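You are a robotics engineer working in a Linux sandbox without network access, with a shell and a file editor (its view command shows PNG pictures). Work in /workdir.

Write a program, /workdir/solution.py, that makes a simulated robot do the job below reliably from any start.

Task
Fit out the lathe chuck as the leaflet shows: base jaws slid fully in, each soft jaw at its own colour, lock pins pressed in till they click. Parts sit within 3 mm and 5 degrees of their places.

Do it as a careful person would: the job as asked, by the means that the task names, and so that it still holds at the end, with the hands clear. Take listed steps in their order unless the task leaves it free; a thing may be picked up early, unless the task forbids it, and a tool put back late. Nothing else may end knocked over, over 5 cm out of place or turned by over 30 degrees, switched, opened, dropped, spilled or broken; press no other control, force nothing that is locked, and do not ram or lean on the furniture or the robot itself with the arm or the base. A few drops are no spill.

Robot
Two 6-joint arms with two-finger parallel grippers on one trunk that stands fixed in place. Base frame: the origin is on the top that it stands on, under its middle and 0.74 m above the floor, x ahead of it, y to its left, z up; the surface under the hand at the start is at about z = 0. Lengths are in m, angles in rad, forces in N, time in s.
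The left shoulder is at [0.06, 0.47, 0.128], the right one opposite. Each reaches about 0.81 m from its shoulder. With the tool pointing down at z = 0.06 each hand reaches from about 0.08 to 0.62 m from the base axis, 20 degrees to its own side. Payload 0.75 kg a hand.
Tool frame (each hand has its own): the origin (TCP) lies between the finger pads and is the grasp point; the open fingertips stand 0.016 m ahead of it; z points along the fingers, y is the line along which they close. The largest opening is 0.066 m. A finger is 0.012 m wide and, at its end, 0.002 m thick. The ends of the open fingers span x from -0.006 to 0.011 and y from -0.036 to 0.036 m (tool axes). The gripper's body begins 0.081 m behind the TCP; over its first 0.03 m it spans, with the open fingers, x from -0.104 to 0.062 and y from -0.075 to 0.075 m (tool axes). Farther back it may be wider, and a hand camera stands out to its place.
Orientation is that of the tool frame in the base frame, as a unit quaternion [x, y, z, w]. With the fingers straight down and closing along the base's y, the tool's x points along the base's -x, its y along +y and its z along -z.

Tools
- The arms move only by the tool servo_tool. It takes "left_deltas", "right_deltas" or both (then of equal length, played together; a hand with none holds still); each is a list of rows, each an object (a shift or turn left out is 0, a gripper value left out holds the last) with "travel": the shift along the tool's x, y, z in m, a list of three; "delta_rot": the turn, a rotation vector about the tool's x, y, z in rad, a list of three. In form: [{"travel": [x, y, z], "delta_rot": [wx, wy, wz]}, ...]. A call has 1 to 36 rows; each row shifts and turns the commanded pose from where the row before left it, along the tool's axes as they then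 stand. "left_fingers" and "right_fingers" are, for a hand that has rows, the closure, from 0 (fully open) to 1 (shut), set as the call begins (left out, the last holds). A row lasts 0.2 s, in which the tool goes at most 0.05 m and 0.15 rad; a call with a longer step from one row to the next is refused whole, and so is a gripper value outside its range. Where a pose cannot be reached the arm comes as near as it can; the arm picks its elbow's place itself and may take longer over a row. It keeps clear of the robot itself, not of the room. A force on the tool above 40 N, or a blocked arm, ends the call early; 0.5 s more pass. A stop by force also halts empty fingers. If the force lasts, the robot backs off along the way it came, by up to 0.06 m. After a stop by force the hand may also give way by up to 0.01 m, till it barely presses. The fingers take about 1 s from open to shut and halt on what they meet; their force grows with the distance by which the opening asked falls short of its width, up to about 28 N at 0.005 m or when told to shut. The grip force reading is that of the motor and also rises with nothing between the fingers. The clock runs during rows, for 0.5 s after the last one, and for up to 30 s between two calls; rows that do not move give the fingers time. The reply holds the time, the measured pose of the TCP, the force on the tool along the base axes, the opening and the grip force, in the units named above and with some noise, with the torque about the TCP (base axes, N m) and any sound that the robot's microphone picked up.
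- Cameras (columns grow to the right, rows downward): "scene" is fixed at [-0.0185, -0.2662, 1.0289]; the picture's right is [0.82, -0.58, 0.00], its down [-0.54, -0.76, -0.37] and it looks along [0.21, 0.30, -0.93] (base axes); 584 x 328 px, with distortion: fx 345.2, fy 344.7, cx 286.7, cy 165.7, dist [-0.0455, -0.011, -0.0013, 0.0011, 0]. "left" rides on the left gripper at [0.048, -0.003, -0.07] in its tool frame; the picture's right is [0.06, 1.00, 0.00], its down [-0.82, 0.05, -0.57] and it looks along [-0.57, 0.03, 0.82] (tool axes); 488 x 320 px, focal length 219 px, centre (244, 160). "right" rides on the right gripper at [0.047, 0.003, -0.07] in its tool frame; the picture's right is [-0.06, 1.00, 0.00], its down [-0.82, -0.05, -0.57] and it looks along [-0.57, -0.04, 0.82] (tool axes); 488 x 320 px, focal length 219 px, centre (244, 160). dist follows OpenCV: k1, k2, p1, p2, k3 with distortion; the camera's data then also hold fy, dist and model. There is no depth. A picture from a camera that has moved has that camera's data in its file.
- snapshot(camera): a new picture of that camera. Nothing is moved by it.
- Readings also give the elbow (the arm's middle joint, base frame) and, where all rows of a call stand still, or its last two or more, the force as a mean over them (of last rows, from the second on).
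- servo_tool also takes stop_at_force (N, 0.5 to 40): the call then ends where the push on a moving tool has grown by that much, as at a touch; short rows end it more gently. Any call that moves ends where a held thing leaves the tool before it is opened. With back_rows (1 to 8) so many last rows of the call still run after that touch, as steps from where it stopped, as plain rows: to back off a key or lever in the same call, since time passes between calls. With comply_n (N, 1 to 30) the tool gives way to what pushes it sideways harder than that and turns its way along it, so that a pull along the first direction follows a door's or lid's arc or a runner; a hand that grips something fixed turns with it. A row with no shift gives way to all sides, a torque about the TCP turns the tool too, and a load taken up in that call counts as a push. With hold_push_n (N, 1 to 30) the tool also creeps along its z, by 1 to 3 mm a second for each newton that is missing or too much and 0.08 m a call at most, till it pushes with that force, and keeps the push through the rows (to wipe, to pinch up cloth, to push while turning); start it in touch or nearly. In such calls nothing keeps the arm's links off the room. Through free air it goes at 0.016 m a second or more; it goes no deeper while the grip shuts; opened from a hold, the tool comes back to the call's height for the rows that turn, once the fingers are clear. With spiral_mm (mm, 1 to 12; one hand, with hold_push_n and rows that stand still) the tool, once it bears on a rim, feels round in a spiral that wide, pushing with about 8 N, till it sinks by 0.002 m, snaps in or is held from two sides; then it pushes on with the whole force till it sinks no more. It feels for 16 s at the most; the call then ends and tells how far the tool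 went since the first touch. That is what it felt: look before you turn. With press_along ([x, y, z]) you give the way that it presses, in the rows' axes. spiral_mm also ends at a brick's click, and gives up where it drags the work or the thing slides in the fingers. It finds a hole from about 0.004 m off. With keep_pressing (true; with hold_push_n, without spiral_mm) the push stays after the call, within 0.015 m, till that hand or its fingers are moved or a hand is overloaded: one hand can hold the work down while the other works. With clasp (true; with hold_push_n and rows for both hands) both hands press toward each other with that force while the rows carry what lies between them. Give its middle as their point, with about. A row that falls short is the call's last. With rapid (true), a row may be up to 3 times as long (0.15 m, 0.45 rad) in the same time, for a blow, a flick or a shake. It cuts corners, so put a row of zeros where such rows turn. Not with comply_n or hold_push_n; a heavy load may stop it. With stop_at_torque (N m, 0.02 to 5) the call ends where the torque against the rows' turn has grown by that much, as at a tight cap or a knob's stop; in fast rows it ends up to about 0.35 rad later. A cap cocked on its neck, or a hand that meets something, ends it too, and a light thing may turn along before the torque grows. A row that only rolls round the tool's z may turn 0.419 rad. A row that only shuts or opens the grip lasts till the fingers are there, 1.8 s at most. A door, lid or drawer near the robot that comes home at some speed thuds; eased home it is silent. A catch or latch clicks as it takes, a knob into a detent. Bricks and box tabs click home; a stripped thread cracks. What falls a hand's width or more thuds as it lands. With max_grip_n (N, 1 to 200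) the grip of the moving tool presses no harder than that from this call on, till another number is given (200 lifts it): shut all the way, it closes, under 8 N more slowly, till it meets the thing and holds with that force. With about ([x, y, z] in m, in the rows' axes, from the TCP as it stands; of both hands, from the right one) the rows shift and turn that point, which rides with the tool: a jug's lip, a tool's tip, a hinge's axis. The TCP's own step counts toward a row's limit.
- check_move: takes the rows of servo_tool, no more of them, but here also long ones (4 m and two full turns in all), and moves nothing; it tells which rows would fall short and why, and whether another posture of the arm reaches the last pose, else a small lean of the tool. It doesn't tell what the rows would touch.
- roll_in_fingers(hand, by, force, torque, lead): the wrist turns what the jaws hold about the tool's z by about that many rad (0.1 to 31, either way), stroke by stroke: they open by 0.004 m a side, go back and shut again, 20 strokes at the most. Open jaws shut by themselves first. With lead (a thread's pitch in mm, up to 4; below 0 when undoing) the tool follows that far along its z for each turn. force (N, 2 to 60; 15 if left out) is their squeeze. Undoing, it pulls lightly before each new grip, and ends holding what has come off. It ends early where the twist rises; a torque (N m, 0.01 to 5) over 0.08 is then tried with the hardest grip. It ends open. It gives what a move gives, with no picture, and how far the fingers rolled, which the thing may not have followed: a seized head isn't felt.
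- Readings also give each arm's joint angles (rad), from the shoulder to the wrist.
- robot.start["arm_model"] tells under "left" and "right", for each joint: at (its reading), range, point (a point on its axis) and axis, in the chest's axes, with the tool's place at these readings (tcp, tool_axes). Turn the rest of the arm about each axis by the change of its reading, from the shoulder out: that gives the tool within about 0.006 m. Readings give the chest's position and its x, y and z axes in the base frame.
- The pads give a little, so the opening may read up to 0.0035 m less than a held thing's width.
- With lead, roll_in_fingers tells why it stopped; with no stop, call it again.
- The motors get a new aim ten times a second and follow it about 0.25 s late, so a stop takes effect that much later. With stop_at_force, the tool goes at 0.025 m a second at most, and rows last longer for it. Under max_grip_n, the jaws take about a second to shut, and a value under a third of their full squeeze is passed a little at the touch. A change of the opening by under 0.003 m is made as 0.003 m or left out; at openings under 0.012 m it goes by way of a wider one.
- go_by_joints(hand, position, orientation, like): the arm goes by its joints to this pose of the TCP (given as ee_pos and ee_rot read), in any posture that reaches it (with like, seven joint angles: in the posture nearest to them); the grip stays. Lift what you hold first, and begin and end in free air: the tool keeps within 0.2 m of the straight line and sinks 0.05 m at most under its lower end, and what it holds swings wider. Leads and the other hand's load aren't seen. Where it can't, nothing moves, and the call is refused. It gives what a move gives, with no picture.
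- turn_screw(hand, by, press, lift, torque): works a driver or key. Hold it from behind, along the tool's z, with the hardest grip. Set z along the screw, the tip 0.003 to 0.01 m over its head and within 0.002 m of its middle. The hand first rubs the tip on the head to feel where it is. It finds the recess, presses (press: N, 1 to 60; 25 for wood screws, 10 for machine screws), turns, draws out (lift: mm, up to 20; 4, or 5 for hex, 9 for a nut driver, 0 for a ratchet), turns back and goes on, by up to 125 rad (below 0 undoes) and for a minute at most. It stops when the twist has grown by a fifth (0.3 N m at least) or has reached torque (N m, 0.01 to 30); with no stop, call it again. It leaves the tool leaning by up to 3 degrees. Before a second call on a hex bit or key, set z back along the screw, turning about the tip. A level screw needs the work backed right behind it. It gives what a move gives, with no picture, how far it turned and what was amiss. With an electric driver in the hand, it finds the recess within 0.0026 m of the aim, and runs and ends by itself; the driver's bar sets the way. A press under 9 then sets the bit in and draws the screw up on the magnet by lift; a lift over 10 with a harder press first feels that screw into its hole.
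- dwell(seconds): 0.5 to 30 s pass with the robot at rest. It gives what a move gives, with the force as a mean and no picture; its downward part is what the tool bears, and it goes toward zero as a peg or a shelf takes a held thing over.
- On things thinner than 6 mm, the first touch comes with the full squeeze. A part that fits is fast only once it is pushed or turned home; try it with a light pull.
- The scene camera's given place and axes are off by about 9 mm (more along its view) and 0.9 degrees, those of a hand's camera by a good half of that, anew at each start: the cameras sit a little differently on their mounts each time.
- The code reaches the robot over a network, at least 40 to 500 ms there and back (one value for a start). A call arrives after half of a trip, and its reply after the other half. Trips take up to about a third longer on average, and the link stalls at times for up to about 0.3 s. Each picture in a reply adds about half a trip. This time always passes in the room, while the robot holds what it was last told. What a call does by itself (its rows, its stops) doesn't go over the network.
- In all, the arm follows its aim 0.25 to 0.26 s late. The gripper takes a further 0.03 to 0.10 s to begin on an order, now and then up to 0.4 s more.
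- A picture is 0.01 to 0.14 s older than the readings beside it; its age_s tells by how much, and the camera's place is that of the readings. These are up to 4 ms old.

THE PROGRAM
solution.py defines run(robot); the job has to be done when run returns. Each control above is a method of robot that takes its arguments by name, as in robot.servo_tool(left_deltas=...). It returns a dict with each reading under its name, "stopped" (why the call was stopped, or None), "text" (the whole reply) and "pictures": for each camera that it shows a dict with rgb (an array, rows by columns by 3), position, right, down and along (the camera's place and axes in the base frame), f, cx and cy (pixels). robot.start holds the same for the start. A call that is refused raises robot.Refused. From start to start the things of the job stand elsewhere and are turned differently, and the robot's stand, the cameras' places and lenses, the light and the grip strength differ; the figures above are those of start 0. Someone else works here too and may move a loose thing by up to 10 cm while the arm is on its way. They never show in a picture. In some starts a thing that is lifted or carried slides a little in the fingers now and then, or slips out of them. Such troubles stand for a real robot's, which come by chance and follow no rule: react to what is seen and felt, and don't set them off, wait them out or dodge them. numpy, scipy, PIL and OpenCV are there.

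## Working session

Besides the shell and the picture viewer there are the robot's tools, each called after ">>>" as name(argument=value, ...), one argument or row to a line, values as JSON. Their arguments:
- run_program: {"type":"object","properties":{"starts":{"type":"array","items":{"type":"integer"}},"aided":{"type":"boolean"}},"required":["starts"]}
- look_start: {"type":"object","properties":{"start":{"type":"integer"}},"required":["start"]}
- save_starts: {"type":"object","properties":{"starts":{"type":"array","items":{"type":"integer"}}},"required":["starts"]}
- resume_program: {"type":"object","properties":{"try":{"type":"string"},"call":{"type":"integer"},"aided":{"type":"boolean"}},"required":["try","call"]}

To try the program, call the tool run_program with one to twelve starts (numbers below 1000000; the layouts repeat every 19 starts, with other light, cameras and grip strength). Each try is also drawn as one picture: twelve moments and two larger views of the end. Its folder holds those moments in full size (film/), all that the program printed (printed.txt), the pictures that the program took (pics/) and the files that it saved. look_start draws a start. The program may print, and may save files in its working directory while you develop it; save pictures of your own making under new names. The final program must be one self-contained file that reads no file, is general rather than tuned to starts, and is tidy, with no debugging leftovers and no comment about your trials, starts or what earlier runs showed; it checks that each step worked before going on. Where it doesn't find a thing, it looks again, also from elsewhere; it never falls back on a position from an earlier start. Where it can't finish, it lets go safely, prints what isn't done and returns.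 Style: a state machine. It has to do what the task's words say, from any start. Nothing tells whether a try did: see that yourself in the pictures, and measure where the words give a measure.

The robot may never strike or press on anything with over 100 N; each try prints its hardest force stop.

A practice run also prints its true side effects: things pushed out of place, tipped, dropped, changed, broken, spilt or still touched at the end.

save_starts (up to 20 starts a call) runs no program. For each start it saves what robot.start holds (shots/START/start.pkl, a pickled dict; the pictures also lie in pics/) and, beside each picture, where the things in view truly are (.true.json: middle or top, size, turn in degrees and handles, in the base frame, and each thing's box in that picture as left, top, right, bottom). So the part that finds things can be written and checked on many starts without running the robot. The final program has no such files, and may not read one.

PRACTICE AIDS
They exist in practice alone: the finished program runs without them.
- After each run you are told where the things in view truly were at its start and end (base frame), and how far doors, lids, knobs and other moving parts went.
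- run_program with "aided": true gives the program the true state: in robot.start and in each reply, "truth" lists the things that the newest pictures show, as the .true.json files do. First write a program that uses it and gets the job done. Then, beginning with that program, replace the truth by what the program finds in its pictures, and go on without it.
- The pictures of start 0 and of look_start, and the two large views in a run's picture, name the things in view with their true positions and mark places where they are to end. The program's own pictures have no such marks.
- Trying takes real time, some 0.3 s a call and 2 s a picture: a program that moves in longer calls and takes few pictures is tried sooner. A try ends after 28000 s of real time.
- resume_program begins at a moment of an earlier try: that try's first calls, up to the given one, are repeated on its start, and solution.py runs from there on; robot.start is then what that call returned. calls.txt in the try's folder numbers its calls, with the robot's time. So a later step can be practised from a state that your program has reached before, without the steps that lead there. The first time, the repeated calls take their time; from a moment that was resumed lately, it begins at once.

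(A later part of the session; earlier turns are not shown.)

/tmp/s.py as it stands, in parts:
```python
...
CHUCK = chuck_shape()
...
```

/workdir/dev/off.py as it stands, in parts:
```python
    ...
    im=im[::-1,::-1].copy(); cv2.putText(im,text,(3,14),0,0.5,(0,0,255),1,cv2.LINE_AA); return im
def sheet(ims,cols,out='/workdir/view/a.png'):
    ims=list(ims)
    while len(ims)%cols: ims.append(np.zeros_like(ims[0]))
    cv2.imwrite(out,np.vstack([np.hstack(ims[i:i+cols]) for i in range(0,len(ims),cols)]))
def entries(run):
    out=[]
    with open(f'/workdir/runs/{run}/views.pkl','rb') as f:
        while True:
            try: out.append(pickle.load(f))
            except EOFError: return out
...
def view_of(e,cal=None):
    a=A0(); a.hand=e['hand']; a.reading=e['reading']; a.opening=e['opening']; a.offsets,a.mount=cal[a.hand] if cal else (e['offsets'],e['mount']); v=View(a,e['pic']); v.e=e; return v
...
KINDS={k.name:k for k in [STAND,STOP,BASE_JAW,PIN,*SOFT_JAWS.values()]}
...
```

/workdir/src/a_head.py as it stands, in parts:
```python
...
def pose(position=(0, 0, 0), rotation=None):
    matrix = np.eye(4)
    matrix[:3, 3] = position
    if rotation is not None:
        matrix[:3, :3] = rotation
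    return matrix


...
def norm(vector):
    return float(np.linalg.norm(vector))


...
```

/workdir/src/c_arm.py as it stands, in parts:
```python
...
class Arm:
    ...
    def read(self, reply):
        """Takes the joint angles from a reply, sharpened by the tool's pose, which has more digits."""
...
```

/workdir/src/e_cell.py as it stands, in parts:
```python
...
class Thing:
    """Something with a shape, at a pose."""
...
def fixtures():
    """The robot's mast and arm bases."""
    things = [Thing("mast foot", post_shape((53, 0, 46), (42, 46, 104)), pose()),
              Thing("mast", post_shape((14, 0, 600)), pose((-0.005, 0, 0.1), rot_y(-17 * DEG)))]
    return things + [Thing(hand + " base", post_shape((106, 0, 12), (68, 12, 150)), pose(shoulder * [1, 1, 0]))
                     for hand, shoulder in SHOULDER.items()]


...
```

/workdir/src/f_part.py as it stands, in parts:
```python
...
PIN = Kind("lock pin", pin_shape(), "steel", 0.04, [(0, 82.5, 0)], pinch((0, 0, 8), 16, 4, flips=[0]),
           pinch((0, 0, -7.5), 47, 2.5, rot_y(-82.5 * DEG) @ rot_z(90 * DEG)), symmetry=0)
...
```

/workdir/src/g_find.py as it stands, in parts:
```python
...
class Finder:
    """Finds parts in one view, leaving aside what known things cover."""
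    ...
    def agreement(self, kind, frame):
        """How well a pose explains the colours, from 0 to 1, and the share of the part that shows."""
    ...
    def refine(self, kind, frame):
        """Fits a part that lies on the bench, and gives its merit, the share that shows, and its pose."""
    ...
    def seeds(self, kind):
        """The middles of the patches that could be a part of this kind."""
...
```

View /workdir/runs/020_start20/film.png

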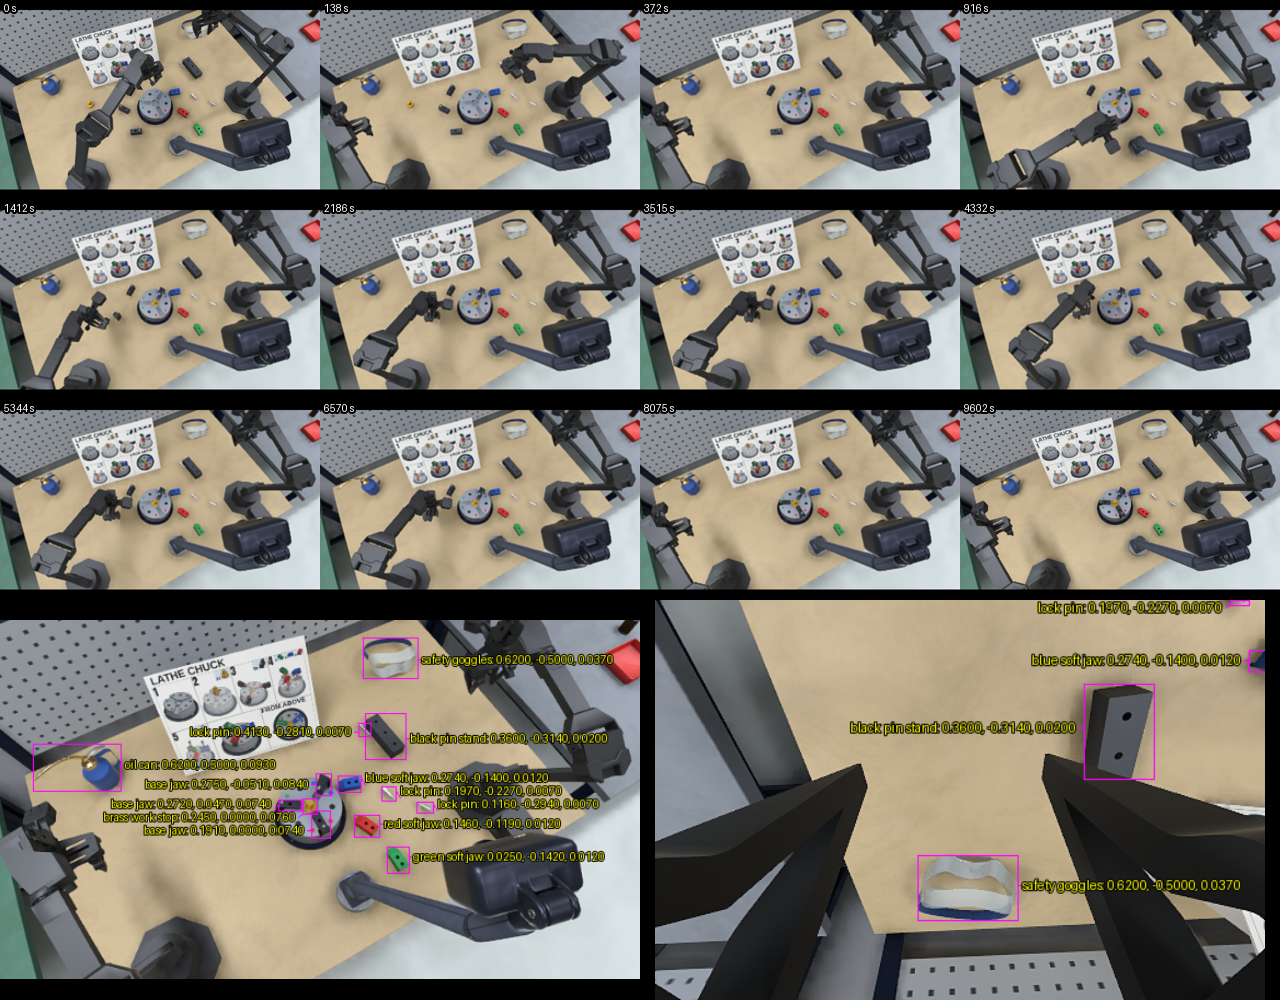

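```bash
cd /workdir; ls runs/020_start20 | head; ls runs/020_start20/pics | wc -l; head -c 1500 runs/020_start20/calls.txt; cat dev/v.py; du -sh runs; df -h . | tail -1
```

```text
calls.txt
film
film.png
pics
printed.txt
solution.py
2452
1 3.4 s servo_tool
2 3.4 s snapshot
3 7.4 s servo_tool
4 12.1 s servo_tool
5 12.2 s snapshot
6 15.6 s servo_tool
7 15.7 s snapshot
8 21.6 s servo_tool
9 21.7 s snapshot
10 29.7 s servo_tool
11 31.4 s servo_tool
12 31.5 s snapshot
13 39.0 s servo_tool
14 39.1 s snapshot
15 41.9 s servo_tool
16 42.0 s snapshot
17 50.0 s servo_tool
18 50.1 s snapshot
19 54.5 s servo_tool
20 54.6 s snapshot
21 61.1 s servo_tool
22 61.2 s snapshot
23 65.9 s servo_tool
24 71.0 s servo_tool
25 71.0 s snapshot
26 75.4 s servo_tool
27 75.5 s snapshot
28 81.9 s servo_tool
29 82.1 s snapshot
30 90.4 s servo_tool
31 90.4 s snapshot
32 97.5 s servo_tool
33 97.6 s snapshot
34 102.3 s servo_tool
35 102.3 s snapshot
36 106.8 s servo_tool
37 106.9 s snapshot
38 111.3 s servo_tool
39 111.4 s snapshot
40 114.4 s servo_tool
41 114.5 s snapshot
42 121.2 s servo_tool
43 121.3 s snapshot
44 125.9 s servo_tool
45 126.0 s snapshot
46 128.9 s servo_tool
47 129.0 s snapshot
48 133.7 s servo_tool
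49 133.8 s snapshot
50 137.7 s servo_tool
51 137.8 s snapshot
52 147.1 s servo_tool
53 148.5 s servo_tool
54 152.6 s servo_tool
55 152.7 s snapshot
56 155.5 s servo_tool
57 155.6 s snapshot
58 159.0 s servo_tool
59 159.1 s snapshot
60 163.7 s servo_tool
61 163.7 s snapshot
62 168.7 s servo_tool
63 168.8 s snapshot
64 173.2 s servo_tool
65 173.3 s snapshot
66 176.5 s servo_tool
67 176.6 s snapshot
68 180.3 s servo_tool
69 180.4 s snapshot
70 183.8 s servo_tool
71 183.9 s snapshot
72 188.7 s servo_tool
73 188.8 s snapshot
74 192.exec(open('/workdir/dev/off.py').read())
a=sys.argv; o=dict(x.split('=') for x in a[3:])
show(a[1],[int(x) for x in a[2].split(',')],int(o.get('cols',3)),float(o.get('sc',1)),o.get('ov','1')=='1',int(o['box']) if 'box' in o else None)
3.6G	runs
/dev/vda        252G  5.0G   77G   7% /
```

```bash
cd /workdir && ls runs/020_start20/pics | head -8; cat runs/020_start20/pics/$(ls runs/020_start20/pics | sed -n 9p); nproc; ls runs/020_start20/pics/*.png | sed -n '20,90p' | xargs -n1 basename | tr '\n' ' '; sed -n '60,200p' runs/020_start20/calls.txt | grep snapshot | awk '{printf "%s:%s ",$1,$2}'
```

```text
000_left.json
000_left.png
000_right.json
000_right.png
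000_scene.json
000_scene.png
002_right.json
002_right.png
{"position": [0.2726, 0.4014, 0.2679], "right": [0.8345, 0.5509, -0.0101], "down": [0.4541, -0.6772, 0.5791], "along": [0.3121, -0.4878, -0.8153], "f": 218.9, "cx": 244.0, "cy": 160.0, "age_s": 0.05}2
049_right.png 051_right.png 054_right.png 057_right.png 059_right.png 062_right.png 064_right.png 067_right.png 072_left.png 075_left.png 077_left.png 079_left.png 082_left.png 085_left.png 087_left.png 089_left.png 092_left.png 094_left.png 096_left.png 099_left.png 1000_left.png 1002_left.png 1004_left.png 1006_left.png 1013_left.png 1021_left.png 1023_left.png 1025_left.png 1027_left.png 1029_left.png 1031_left.png 1034_left.png 1040_left.png 1047_left.png 1049_left.png 1051_left.png 1053_left.png 1055_left.png 1057_left.png 1059_left.png 1065_left.png 1076_left.png 1078_left.png 1080_left.png 1082_left.png 1084_left.png 1086_left.png 1089_left.png 108_left.png 1095_left.png 1103_left.png 1105_left.png 1107_left.png 1109_left.png 110_left.png 1111_left.png 1113_left.png 1115_left.png 1125_left.png 1134_left.png 1136_left.png 1138_left.png 1140_left.png 1142_left.png 1144_left.png 1146_left.png 1153_left.png 1160_left.png 1162_left.png 1164_left.png 1166_left.png 61:163.7 63:168.8 65:173.3 67:176.6 69:180.4 71:183.9 73:188.8 75:192.7 77:201.2 85:215.8 87:218.0 97:232.8 100:243.9 108:259.2 110:261.6 125:291.3 127:293.8 129:298.3 131:305.6 134:315.1 136:319.2 138:326.7 140:335.7 142:338.8 144:342.6 147:354.9 149:359.4 151:362.0 155:377.2 157:382.4 160:391.7 162:397.5 164:401.1 168:421.0 170:426.2 172:429.3 174:432.6 178:446.7 180:452.4 183:463.2 186:479.2 189:491.9 191:497.6 194:508.5 196:513.7 198:519.4 200:523.5 
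```

```bash
cd /workdir && cat > dev/pm.py <<'E'
# montage of a try's raw pictures: pm.py RUN call,call,... [cols] [scale]
import sys,glob,cv2,numpy as np
run=sys.argv[1]; ims=[]; cols=int(sys.argv[3]) if len(sys.argv)>3 else 3; sc=float(sys.argv[4]) if len(sys.argv)>4 else 0.85
for c in sys.argv[2].split(','):
    f=glob.glob(f'/workdir/runs/{run}/pics/{int(c):03d}_*.png')[0]; im=cv2.resize(cv2.imread(f)[::-1,::-1],None,fx=sc,fy=sc,interpolation=cv2.INTER_CUBIC).copy()
    cv2.putText(im,f.split('/')[-1][:-4],(3,14),0,0.5,(0,0,255),1,cv2.LINE_AA); ims.append(im)
while len(ims)%cols: ims.append(0*ims[0])
cv2.imwrite('/workdir/view/a.png',np.vstack([np.hstack(ims[i:i+cols]) for i in range(0,len(ims),cols)]))
E
ls runs/020_start20/pics/*.png | xargs -n1 basename | sort -n | sed -n '33,62p' | tr '\n' ' '; python3 dev/pm.py 020_start20 100,108,110,125,127,129,131,134,136,138,140,142
```

```text
085_left.png 087_left.png 089_left.png 092_left.png 094_left.png 096_left.png 099_left.png 108_left.png 110_left.png 121_left.png 125_left.png 134_left.png 136_left.png 153_left.png 155_left.png 157_left.png 160_left.png 163_right.png 165_right.png 168_right.png 170_right.png 172_right.png 174_right.png 178_left.png 180_left.png 182_left.png 187_right.png 189_right.png 192_right.png 195_right.png Traceback (most recent call last):
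  File "/workdir/dev/pm.py", line 5, in <module>
    f=glob.glob(f'/workdir/runs/{run}/pics/{int(c):03d}_*.png')[0]; im=cv2.resize(cv2.imread(f)[::-1,::-1],None,fx=sc,fy=sc,interpolation=cv2.INTER_CUBIC).copy()
      ~~~~~~~~~~~~~~~~~~~~~~~~~~~~~~~~~~~~~~~~~~~~~~~~~~~~~~~~~^^^
IndexError: list index out of range
```

View /workdir/view/a.png

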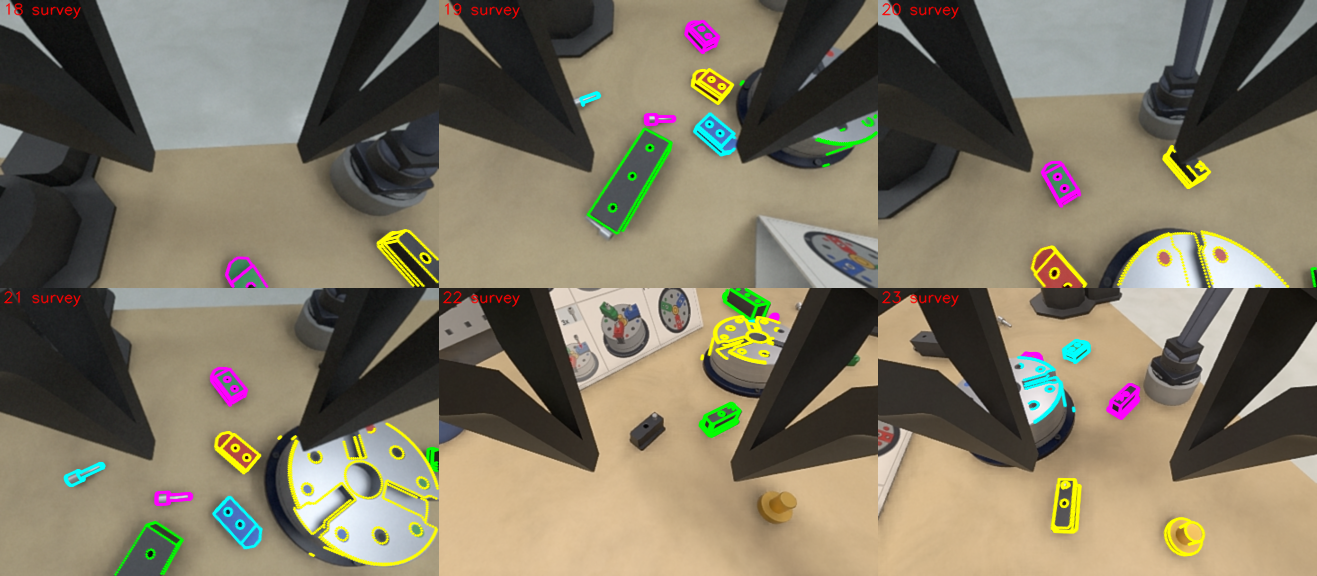

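```bash
cd /workdir && python3 dev/pm.py 020_start20 121,125,134,136,153,155,157,160,163,165,168,170
```

```text
(no output)
```

View /workdir/view/a.png

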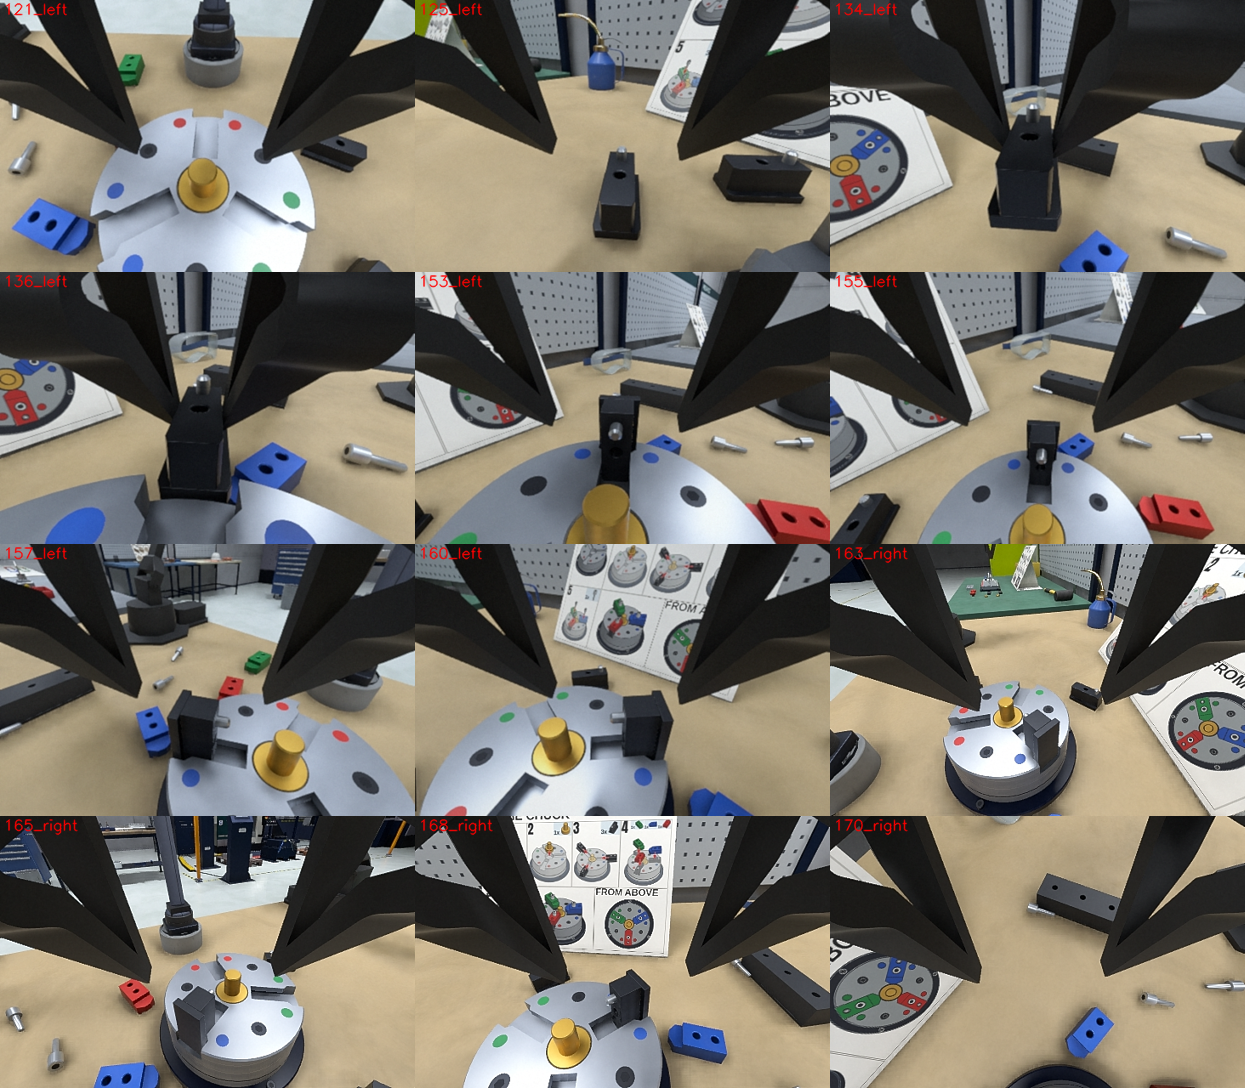

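```bash
cd /workdir && for r in 020_start20 020_start21 020_start25 020_start34 019_start3 019_start4 019_start6 019_start7 019_start10 019_start15; do echo $r $(ls runs/$r/pics/*.png | wc -l) $(ls -lt --time-style=+%H:%M:%S runs/$r/pics | sed -n '2p;$p' | awk '{print $6}'); done; for r in 018_start1 018_start2 018_start5 018_start6 018_start8 018_start9 018_start15 018_start16; do echo $r $(ls runs/$r/pics/*.png | wc -l) $(ls -lt --time-style=+%H:%M:%S runs/$r/ | sed -n '2p;$p' | awk '{print $6}'); done; ls -l --time-style=+%H:%M:%S runs/019_start3 | awk '{print $6,$7}' | sort | tr '\n' ' '
```

```text
020_start20 1226 00:00:00 00:00:00
020_start21 602 00:00:00 00:00:00
020_start25 89 00:00:00 00:00:00
020_start34 87 00:00:00 00:00:00
019_start3 205 00:00:00 00:00:00
019_start4 156 00:00:00 00:00:00
019_start6 530 00:00:00 00:00:00
019_start7 70 00:00:00 00:00:00
019_start10 224 00:00:00 00:00:00
019_start15 188 00:00:00 00:00:00
018_start1 118 15:52:53 00:00:00
018_start2 190 15:54:01 00:00:00
018_start5 115 15:53:28 00:00:00
018_start6 96 15:49:12 00:00:00
018_start8 106 15:50:10 00:00:00
018_start9 96 15:48:08 00:00:00
018_start15 85 15:48:03 00:00:00
018_start16 82 15:47:34 00:00:00
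  00:00:00 calls.txt 00:00:00 film.png 16:00:58 solution.py 16:03:15 state67.pkl 16:03:36 state84.pkl 16:04:22 state108.pkl 16:04:54 state124.pkl 16:05:16 state136.pkl 16:05:45 state161.pkl 16:06:49 state204.pkl 16:07:35 state225.pkl 16:08:19 state241.pkl 16:08:56 state253.pkl 16:09:56 state271.pkl 16:10:46 state284.pkl 16:11:51 state302.pkl 16:12:33 state315.pkl 16:13:30 state335.pkl 16:14:10 state348.pkl 16:15:21 state367.pkl 16:16:01 state380.pkl 16:16:44 state394.pkl 16:17:13 state407.pkl 16:18:02 state427.pkl 16:18:31 state440.pkl 16:19:17 state461.pkl 16:19:49 state474.pkl 16:20:32 state492.pkl 16:21:02 state505.pkl 16:21:45 state525.pkl 16:22:18 state538.pkl 16:23:05 state556.pkl 16:23:33 state569.pkl 16:24:15 state587.pkl 16:24:42 state600.pkl 16:25:24 state618.pkl 16:25:51 state631.pkl 16:26:31 state647.pkl 16:27:04 state660.pkl 16:27:53 state681.pkl 16:28:30 state694.pkl 16:29:26 state714.pkl 16:29:59 moves.pkl 16:29:59 pics 16:29:59 views.pkl 16:30:04 locates.pkl 16:30:04 log.txt 16:30:04 printed.txt 16:30:51 film 
```

View /workdir/runs/020_start21/film.png

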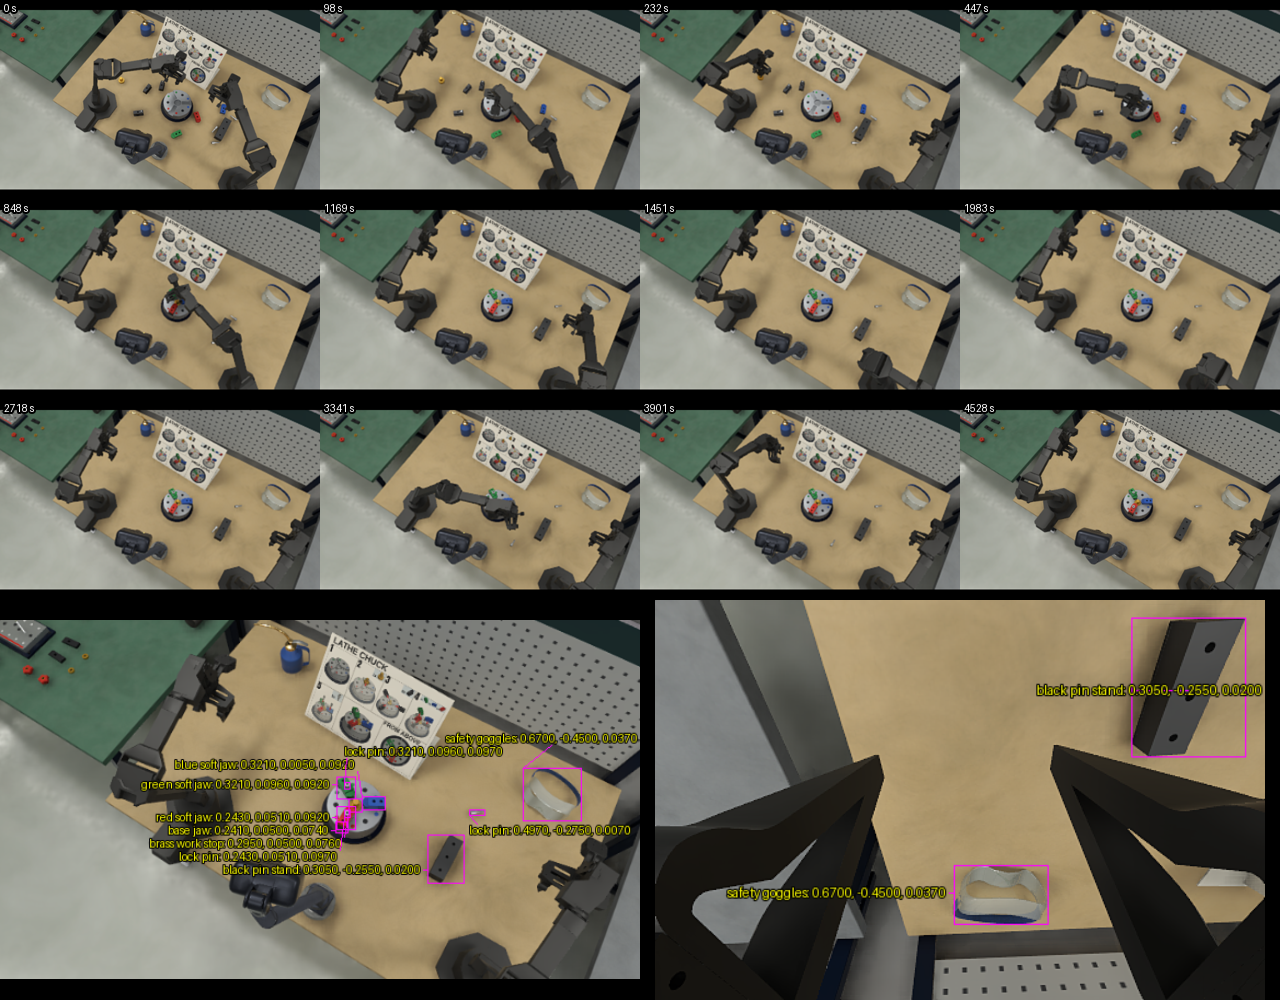

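```bash
cd /workdir && cat > dev/seen.py <<'E'
import sys,glob,json,numpy as np
run=sys.argv[1]; p=np.array(eval(sys.argv[2])); a=int(sys.argv[3]); out=[]
for f in sorted(glob.glob(f'/workdir/runs/{run}/pics/*.json'),key=lambda f:int(f.split('/')[-1].split('_')[0])):
    n=int(f.split('/')[-1].split('_')[0])
    if n<a or 'scene' in f: continue
    c=json.load(open(f)); d=p-c['position']; z=d@c['along']; u,v=d@c['right']/z,d@c['down']/z
    if z>0 and ((abs(u)<1.05 and -0.7<v<-0.2) or (abs(u)<0.25 and -0.7<v<0.3)): out.append(f"{n}({np.linalg.norm(d):.2f})")
print(' '.join(out))
E
python3 dev/seen.py 020_start21 "(0.497,-0.275,0.007)" 400 | cut -c1-1500; grep -n . runs/020_start21/calls.txt | awk '$2>1050 && $2<1250' | sed -n '1p;$p'
```

```text
426(0.18) 438(0.22) 443(0.20) 447(0.23) 451(0.17) 476(0.32) 532(0.25) 544(0.21) 586(0.31) 596(0.26) 613(0.30) 636(0.37) 766(0.22) 768(0.21) 911(0.32) 921(0.25) 930(0.30) 952(0.37) 1032(0.39) 1057(0.59) 1105(0.25) 1141(0.56) 1150(0.32) 1154(0.40) 1165(0.30) 1172(0.35) 1178(0.35) 1321(0.22) 1323(0.21) 1465(0.30) 1476(0.26) 1493(0.30) 1495(0.26) 1497(0.35)
409:409 1052.1 s servo_tool
475:475 1247.6 s servo_tool
```

```bash
cd /workdir && python3 dev/pm.py 020_start21 426,438,443,447,451,476,532,544,596,766,1105,1321
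```

```text
(no output)
```

View /workdir/view/a.png

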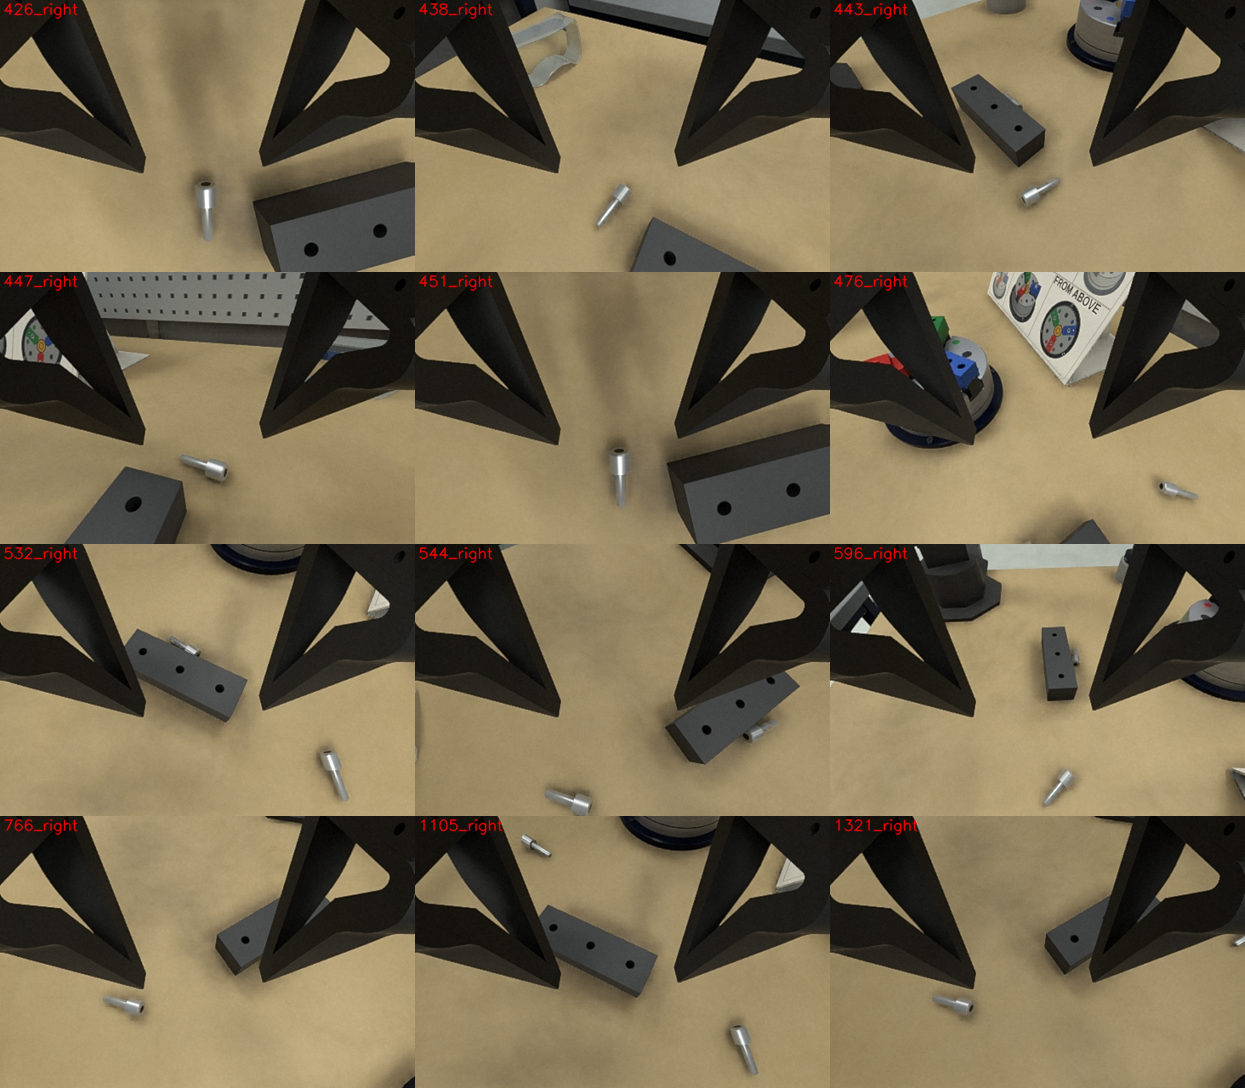

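```bash
cd /workdir && grep -v -e '^    push' -e '^    sight' -e '^    judge' -e '^      #' -e 'grasp w' runs/019_start10/log.txt | sed -n '8,60p' | cut -c1-200
```

```text
    locate work stop [41, 42, 43] [170.2 -10.4  15. ] 40.0 -> (array([169.7,  -9.1,  -1. ]), 'up', array([0., 0., 1.])) cpu 2.2
    locate work stop [41, 42, 43, 44, 45, 46] [169.3  -9.1  20.8] 15.0 -> (array([169.8,  -9.2,  -0.9]), 'up', array([0., 0., 1.])) cpu 2.8
115 v47 t=344 the work stop: left cost 0.6 0.2+0.2 pitch -0>-0 cpu 0.9
142 v51 t=406 the base jaw at blue: left cost 3.3 1.0+2.1 pitch 22>22 cpu 1.0
    TORTURE at r 55
156 v52 t=435 SETBACK in bring torture
156 v52 t=435 recover the base jaw at blue | base jaw
158 v52 t=438 search the base jaw at red | base jaw
    locate base jaw [52, 53, 54] [351.1  36.2  85. ] 60.0 -> None cpu 2.5
    BIG MISS 165 [ 1.3 -0.1 -9.3] q [-39.5  40.   35.9   0.  104.1 140.5] err [ 0.1  0.1  1.6 -0.1 -1.3  0.1]
    locate base jaw [56, 57, 58] [372.6 172.7  15. ] 40.0 -> (array([364. , 183.4,  16.6]), 'up', array([ 0. , -1. , -0.2])) cpu 2.3
    locate base jaw [56, 57, 58, 59, 60, 61] [376.2 169.1  12.1] 15.0 -> (array([363.2, 183.1,  16.8]), 'up', array([ 0. ,  1. , -0.2])) cpu 3.7
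178 v62 t=493 the base jaw at red RELAY: left cost 30.6 2.4+0.3 pitch 10>10 cpu 14.9
197 v64 t=556 search the base jaw at red | base jaw
    locate base jaw [64, 65, 66] [430.  342.4  15. ] 60.0 -> (array([430.2, 342.7,  16.8]), 'up', array([-0. ,  1. , -0.2])) cpu 2.4
    locate base jaw [64, 65, 66, 67, 68, 69] [430.  361.5  12.6] 15.0 -> (array([430.2, 342.5,  16.9]), 'up', array([-0. ,  1. , -0.2])) cpu 3.9
210 v70 t=592 the base jaw at blue RELAY: left cost 13.7 4.8+5.4 pitch -42>48 cpu 10.6
228 v72 t=653 search the base jaw at red | base jaw
    locate base jaw [72, 73, 74] [430. 270.  15.] 60.0 -> (array([430.2, 266.3,  -0.3]), 'up', array([ 0., -0.,  1.])) cpu 3.5
    locate base jaw [72, 73, 74, 75, 76, 77] [430.2 266.5  19. ] 15.0 -> (array([430. , 266.5,   0.3]), 'up', array([-0., -0.,  1.])) cpu 6.4
240 v78 t=688 the base jaw at blue: left cost 3.6 1.3+2.1 pitch 23>22 cpu 1.6
262 v82 t=744 the base jaw at red: left cost 1.1 0.1+0.9 pitch 0>-0 cpu 0.7
284 v86 t=795 the base jaw at green: left cost 1.4 0.4+0.9 pitch -0>-0 cpu 0.2
308 v90 t=847 the blue soft jaw: right cost 5.1 3.0+1.8 pitch 0>-0 cpu 0.5
    TORTURE at r 74
324 v91 t=894 SETBACK in bring torture
324 v91 t=894 recover the blue soft jaw | blue soft jaw
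326 v91 t=898 search the red soft jaw | blue soft jaw
    locate blue soft jaw [91, 92, 93] [345.7  -5.   85. ] 60.0 -> None cpu 3.9
    locate blue soft jaw [96, 97, 98] [492.3 -33.4  15. ] 40.0 -> (array([493.9, -34. ,   1.6]), 'up', array([-0.2, -0. ,  1. ])) cpu 2.7
    locate blue soft jaw [96, 97, 98] [496.1 -34.2  13.3] 15.0 -> (array([503.6, -35.6,  23.7]), 'up', array([ 0.3,  0. , -1. ])) cpu 2.3
342 v99 t=944 the red soft jaw: right cost 2.9 1.2+1.5 pitch -8>-7 cpu 0.4
367 v103 t=999 the green soft jaw: left cost 1.2 0.8+0.2 pitch -8>-7 cpu 0.4
    TORTURE at r 8
383 v104 t=1041 SETBACK in bring torture
383 v104 t=1041 recover the green soft jaw | green soft jaw
385 v104 t=1045 search the green soft jaw | green soft jaw
    locate green soft jaw [104, 105, 106] [289.2  52.5  85. ] 60.0 -> None cpu 2.7
    locate green soft jaw [108, 109, 110] [ 217.8 -143.5   15. ] 40.0 -> (array([ 216.2, -127.9,   -0.8]), 'up', array([-0., -0.,  1.])) cpu 3.5
    locate green soft jaw [108, 109, 110, 111, 112, 113] [ 216.2 -127.8   11.1] 15.0 -> (array([ 216.5, -127.7,   -0.7]), 'up', array([-0., -0.,  1.])) cpu 5.5
407 v114 t=1114 the green soft jaw: right cost 5.1 2.1+2.8 pitch 22>22 cpu 0.5
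    BIG MISS 417 [ 1.2 -0.4  9.3] q [65.6 44.7 38.6 -2.1 74.1  5.6] err [-0.1 -0.3 -1.1  0.1  0.8 -0.1]
430 v118 t=1167 look_closely the blue soft jaw | blue soft jaw
434 v120 t=1176 the blue soft jaw RELAY: right cost 45.5 3.0+3.8 pitch 29>45 cpu 7.0
453 v122 t=1221 search the blue soft jaw | blue soft jaw
    locate blue soft jaw [122, 123, 124] [ 430. -360.   15.] 60.0 -> (array([ 428.2, -353.9,   -0.4]), 'up', array([-0.,  0.,  1.])) cpu 3.6
    locate blue soft jaw [122, 123, 124, 125, 126, 127] [ 428.1 -354.    11.5] 15.0 -> (array([ 428. , -353.8,   -0.4]), 'up', array([-0.,  0.,  1.])) cpu 5.0
465 v128 t=1256 the blue soft jaw: right cost 1.2 0.3+0.8 pitch -7>-7 cpu 0.2
486 v132 t=1303 the lock pin at blue: right cost 8.4 2.4+5.7 pitch -30>53 cpu 2.7
    TORTURE at r 75
496 v133 t=1334 SETBACK in bring torture
496 v133 t=1334 recover the lock pin at blue | lock pin
498 v133 t=1337 search the lock pin at red | lock pin
```

```bash
cd /workdir && cat > dev/lg.sh <<'E'
#!/bin/bash
# lg.sh RUN from to : the log without the detail lines
grep -v -e '^    push' -e '^    sight' -e '^    judge' -e '^      #' -e 'grasp w' -e ' recover ' -e 'BIG MISS' /workdir/runs/$1/log.txt | sed -n "${2:-1},${3:-999}p" | sed -e 's/array//g; s/  */ /g; s/the //g; s/arm was stopped: stopped in//; s/ cpu [0-9.]*//' | cut -c1-170
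E
chmod +x dev/lg.sh; dev/lg.sh 019_start10 52 90
```

```text
496 v133 t=1334 SETBACK in bring torture
498 v133 t=1337 search lock pin at red | lock pin
 locate lock pin [133, 134, 135] [309.1 -24.2 85. ] 60.0 -> None
 locate lock pin [137, 138, 139] [ 120.3 -112.1 15. ] 40.0 -> (([ 115.5, -111.6, 7.5]), 'up', ([0.2, 1. , 0.1]))
 locate lock pin [137, 138, 139, 140, 141, 142] [ 108. -112.6 6.7] 15.0 -> (([ 115.3, -111.7, 7.9]), 'up', ([1. , 0.1, 0.1]))
519 v143 t=1399 lock pin at blue: right cost 7.9 3.1+4.7 pitch -37>45
539 v147 t=1451 press lock pin at blue | lock pin
550 v148 t=1484 lock pin at green RELAY: right cost 8.7 0.5+0.5 pitch -0>-0
569 v151 t=1543 lock pin at green: right cost 7.7 2.9+4.6 pitch -38>45
589 v155 t=1592 press lock pin at green | lock pin
601 v156 t=1625 lock pin at red RELAY: right cost 9.1 1.0+0.5 pitch 0>0
604 v157 t=1642 SETBACK in approach lock pin is not where it was
604 v157 t=1642 search lock pin at red | lock pin
619 v164 t=1679 search lock pin at red | lock pin
622 v165 t=1691 lock pin at red RELAY: right cost 9.2 0.9+0.5 pitch 0>0
624 v166 t=1701 SETBACK in approach lock pin is not where it was
624 v166 t=1701 search lock pin at red | lock pin
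 locate lock pin [166, 167, 168] [ 159. -240. 15.] 60.0 -> (([ 153. , -244.4, 7.3]), 'up', ([ 0.9, -0.3, 0.1]))
 locate lock pin [166, 167, 168, 169, 170, 171] [ 159.5 -240.6 6.5] 15.0 -> (([ 153.1, -244.3, 7.6]), 'up', ([ 0.9, -0.3, 0.1]))
637 v172 t=1743 lock pin at red RELAY: right cost 9.2 1.0+0.5 pitch 0>0
639 v173 t=1756 SETBACK in approach lock pin is not where it was
639 v173 t=1756 search lock pin at red | lock pin
 locate lock pin [173, 174, 175] [ 159.6 -240.5 15. ] 60.0 -> (([ 152.9, -244.5, 7.7]), 'up', ([-0.1, -1. , 0.1]))
 locate lock pin [173, 174, 175, 176, 177, 178] [ 159.5 -240.7 6.8] 15.0 -> (([ 152.9, -244.2, 8.1]), 'up', ([ 0.9, -0.3, 0.1]))
652 v179 t=1799 lock pin at red RELAY: right cost 9.2 0.9+0.5 pitch 0>0
654 v180 t=1813 SETBACK in approach lock pin is not where it was
654 v180 t=1813 search lock pin at red | lock pin
 locate lock pin [180, 181, 182] [ 159.4 -240.3 15. ] 60.0 -> (([ 152.7, -244. , 7.7]), 'up', ([ 0.8, -0.6, 0.1]))
 locate lock pin [180, 181, 182, 183, 184, 185] [ 159.1 -240.1 6.7] 15.0 -> (([ 153. , -244.2, 7.7]), 'up', ([ 0.8, -0.6, 0.1]))
667 v186 t=1854 lock pin at red RELAY: right cost 9.2 0.9+0.5 pitch 0>0
669 v187 t=1867 SETBACK in approach lock pin is not where it was
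669 v187 t=1867 search lock pin at red | lock pin
 locate lock pin [187, 188, 189] [ 159.4 -240.2 15. ] 60.0 -> (([ 153. , -244.4, 8.2]), 'up', ([-0.7, -0.7, 0.1]))
 locate lock pin [187, 188, 189, 190, 191, 192] [ 159.5 -240.6 7.3] 15.0 -> (([ 153.1, -244.4, 8. ]), 'up', ([-0.7, -0.7, 0.1]))
682 v193 t=1910 lock pin at red RELAY: right cost 9.2 1.0+0.5 pitch 0>0
684 v194 t=1923 SETBACK in approach lock pin is not where it was
684 v194 t=1923 search lock pin at red | lock pin
 locate lock pin [194, 195, 196] [ 159.6 -240.6 15. ] 60.0 -> (([ 152.9, -244.1, 7.9]), 'up', ([ 0.6, -0.8, 0.1]))
 locate lock pin [194, 195, 196, 197, 198, 199] [ 159.3 -240.2 6.9] 15.0 -> (([ 153.1, -244.2, 7.7]), 'up', ([ 0.6, -0.8, 0.1]))
```

```bash
cd /workdir && python3 dev/v.py 019_start10 156,172,179 ov=1 cols=3 sc=0.9 && cat > /tmp/a.py <<'E'
exec(open('/workdir/dev/off.py').read())
E=entries('019_start10')
for i in (156,172,179):
    e=E[i]; v=view_of(e); ths=[Thing(p[0],KINDS[p[0]].shape,p[1]) for p in e['parts'] if p[1] is not None]
    pin=[t for t,p in zip(ths,[p for p in e['parts'] if p[1] is not None]) if p[0]=='lock pin' and not p[2]][0]
    f=Finder(v,[t for t in ths if t is not pin]+fixtures()+[Thing('c',CHUCK,e['chuck'])])
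    print(i,pin.pose[:3,3],f.agreement(PIN,pin.pose),f.refine(PIN,pin.pose)[:2],list(f.seeds(PIN)))
    m=f.surfaces; cv2.imwrite(f'/workdir/view/m{i}.png',np.uint8(255*np.dstack([m['steel'],m['bench'],f.free*0.3]))[::-1,::-1])
import cv2
a=cv2.imread('/workdir/view/a.png'); b=np.hstack([cv2.imread(f'/workdir/view/m{i}.png') for i in (156,172,179)]); b=cv2.resize(b,(a.shape[1],a.shape[0])); cv2.imwrite('/workdir/view/a.png',np.vstack([a,b]))
E
python3 /tmp/a.py
```

```text
156 [ 0.15 -0.24  0.01] (0.8314582109451294, 0.5139073133468628) (0.808853024588277, 0.5029781460762024) [array([275.  , 101.76]), array([340.1, 299.9])]
172 [ 0.15 -0.24  0.01] (0.8618369102478027, 0.5088408589363098) (0.7823179159034973, 0.5258339047431946) [array([266.93, 100.02]), array([340.58, 296.79])]
179 [ 0.15 -0.24  0.01] (0.8559342622756958, 0.5335526466369629) (0.7941570880592201, 0.5334215760231018) [array([268.26, 100.  ]), array([339.2 , 296.35])]
```

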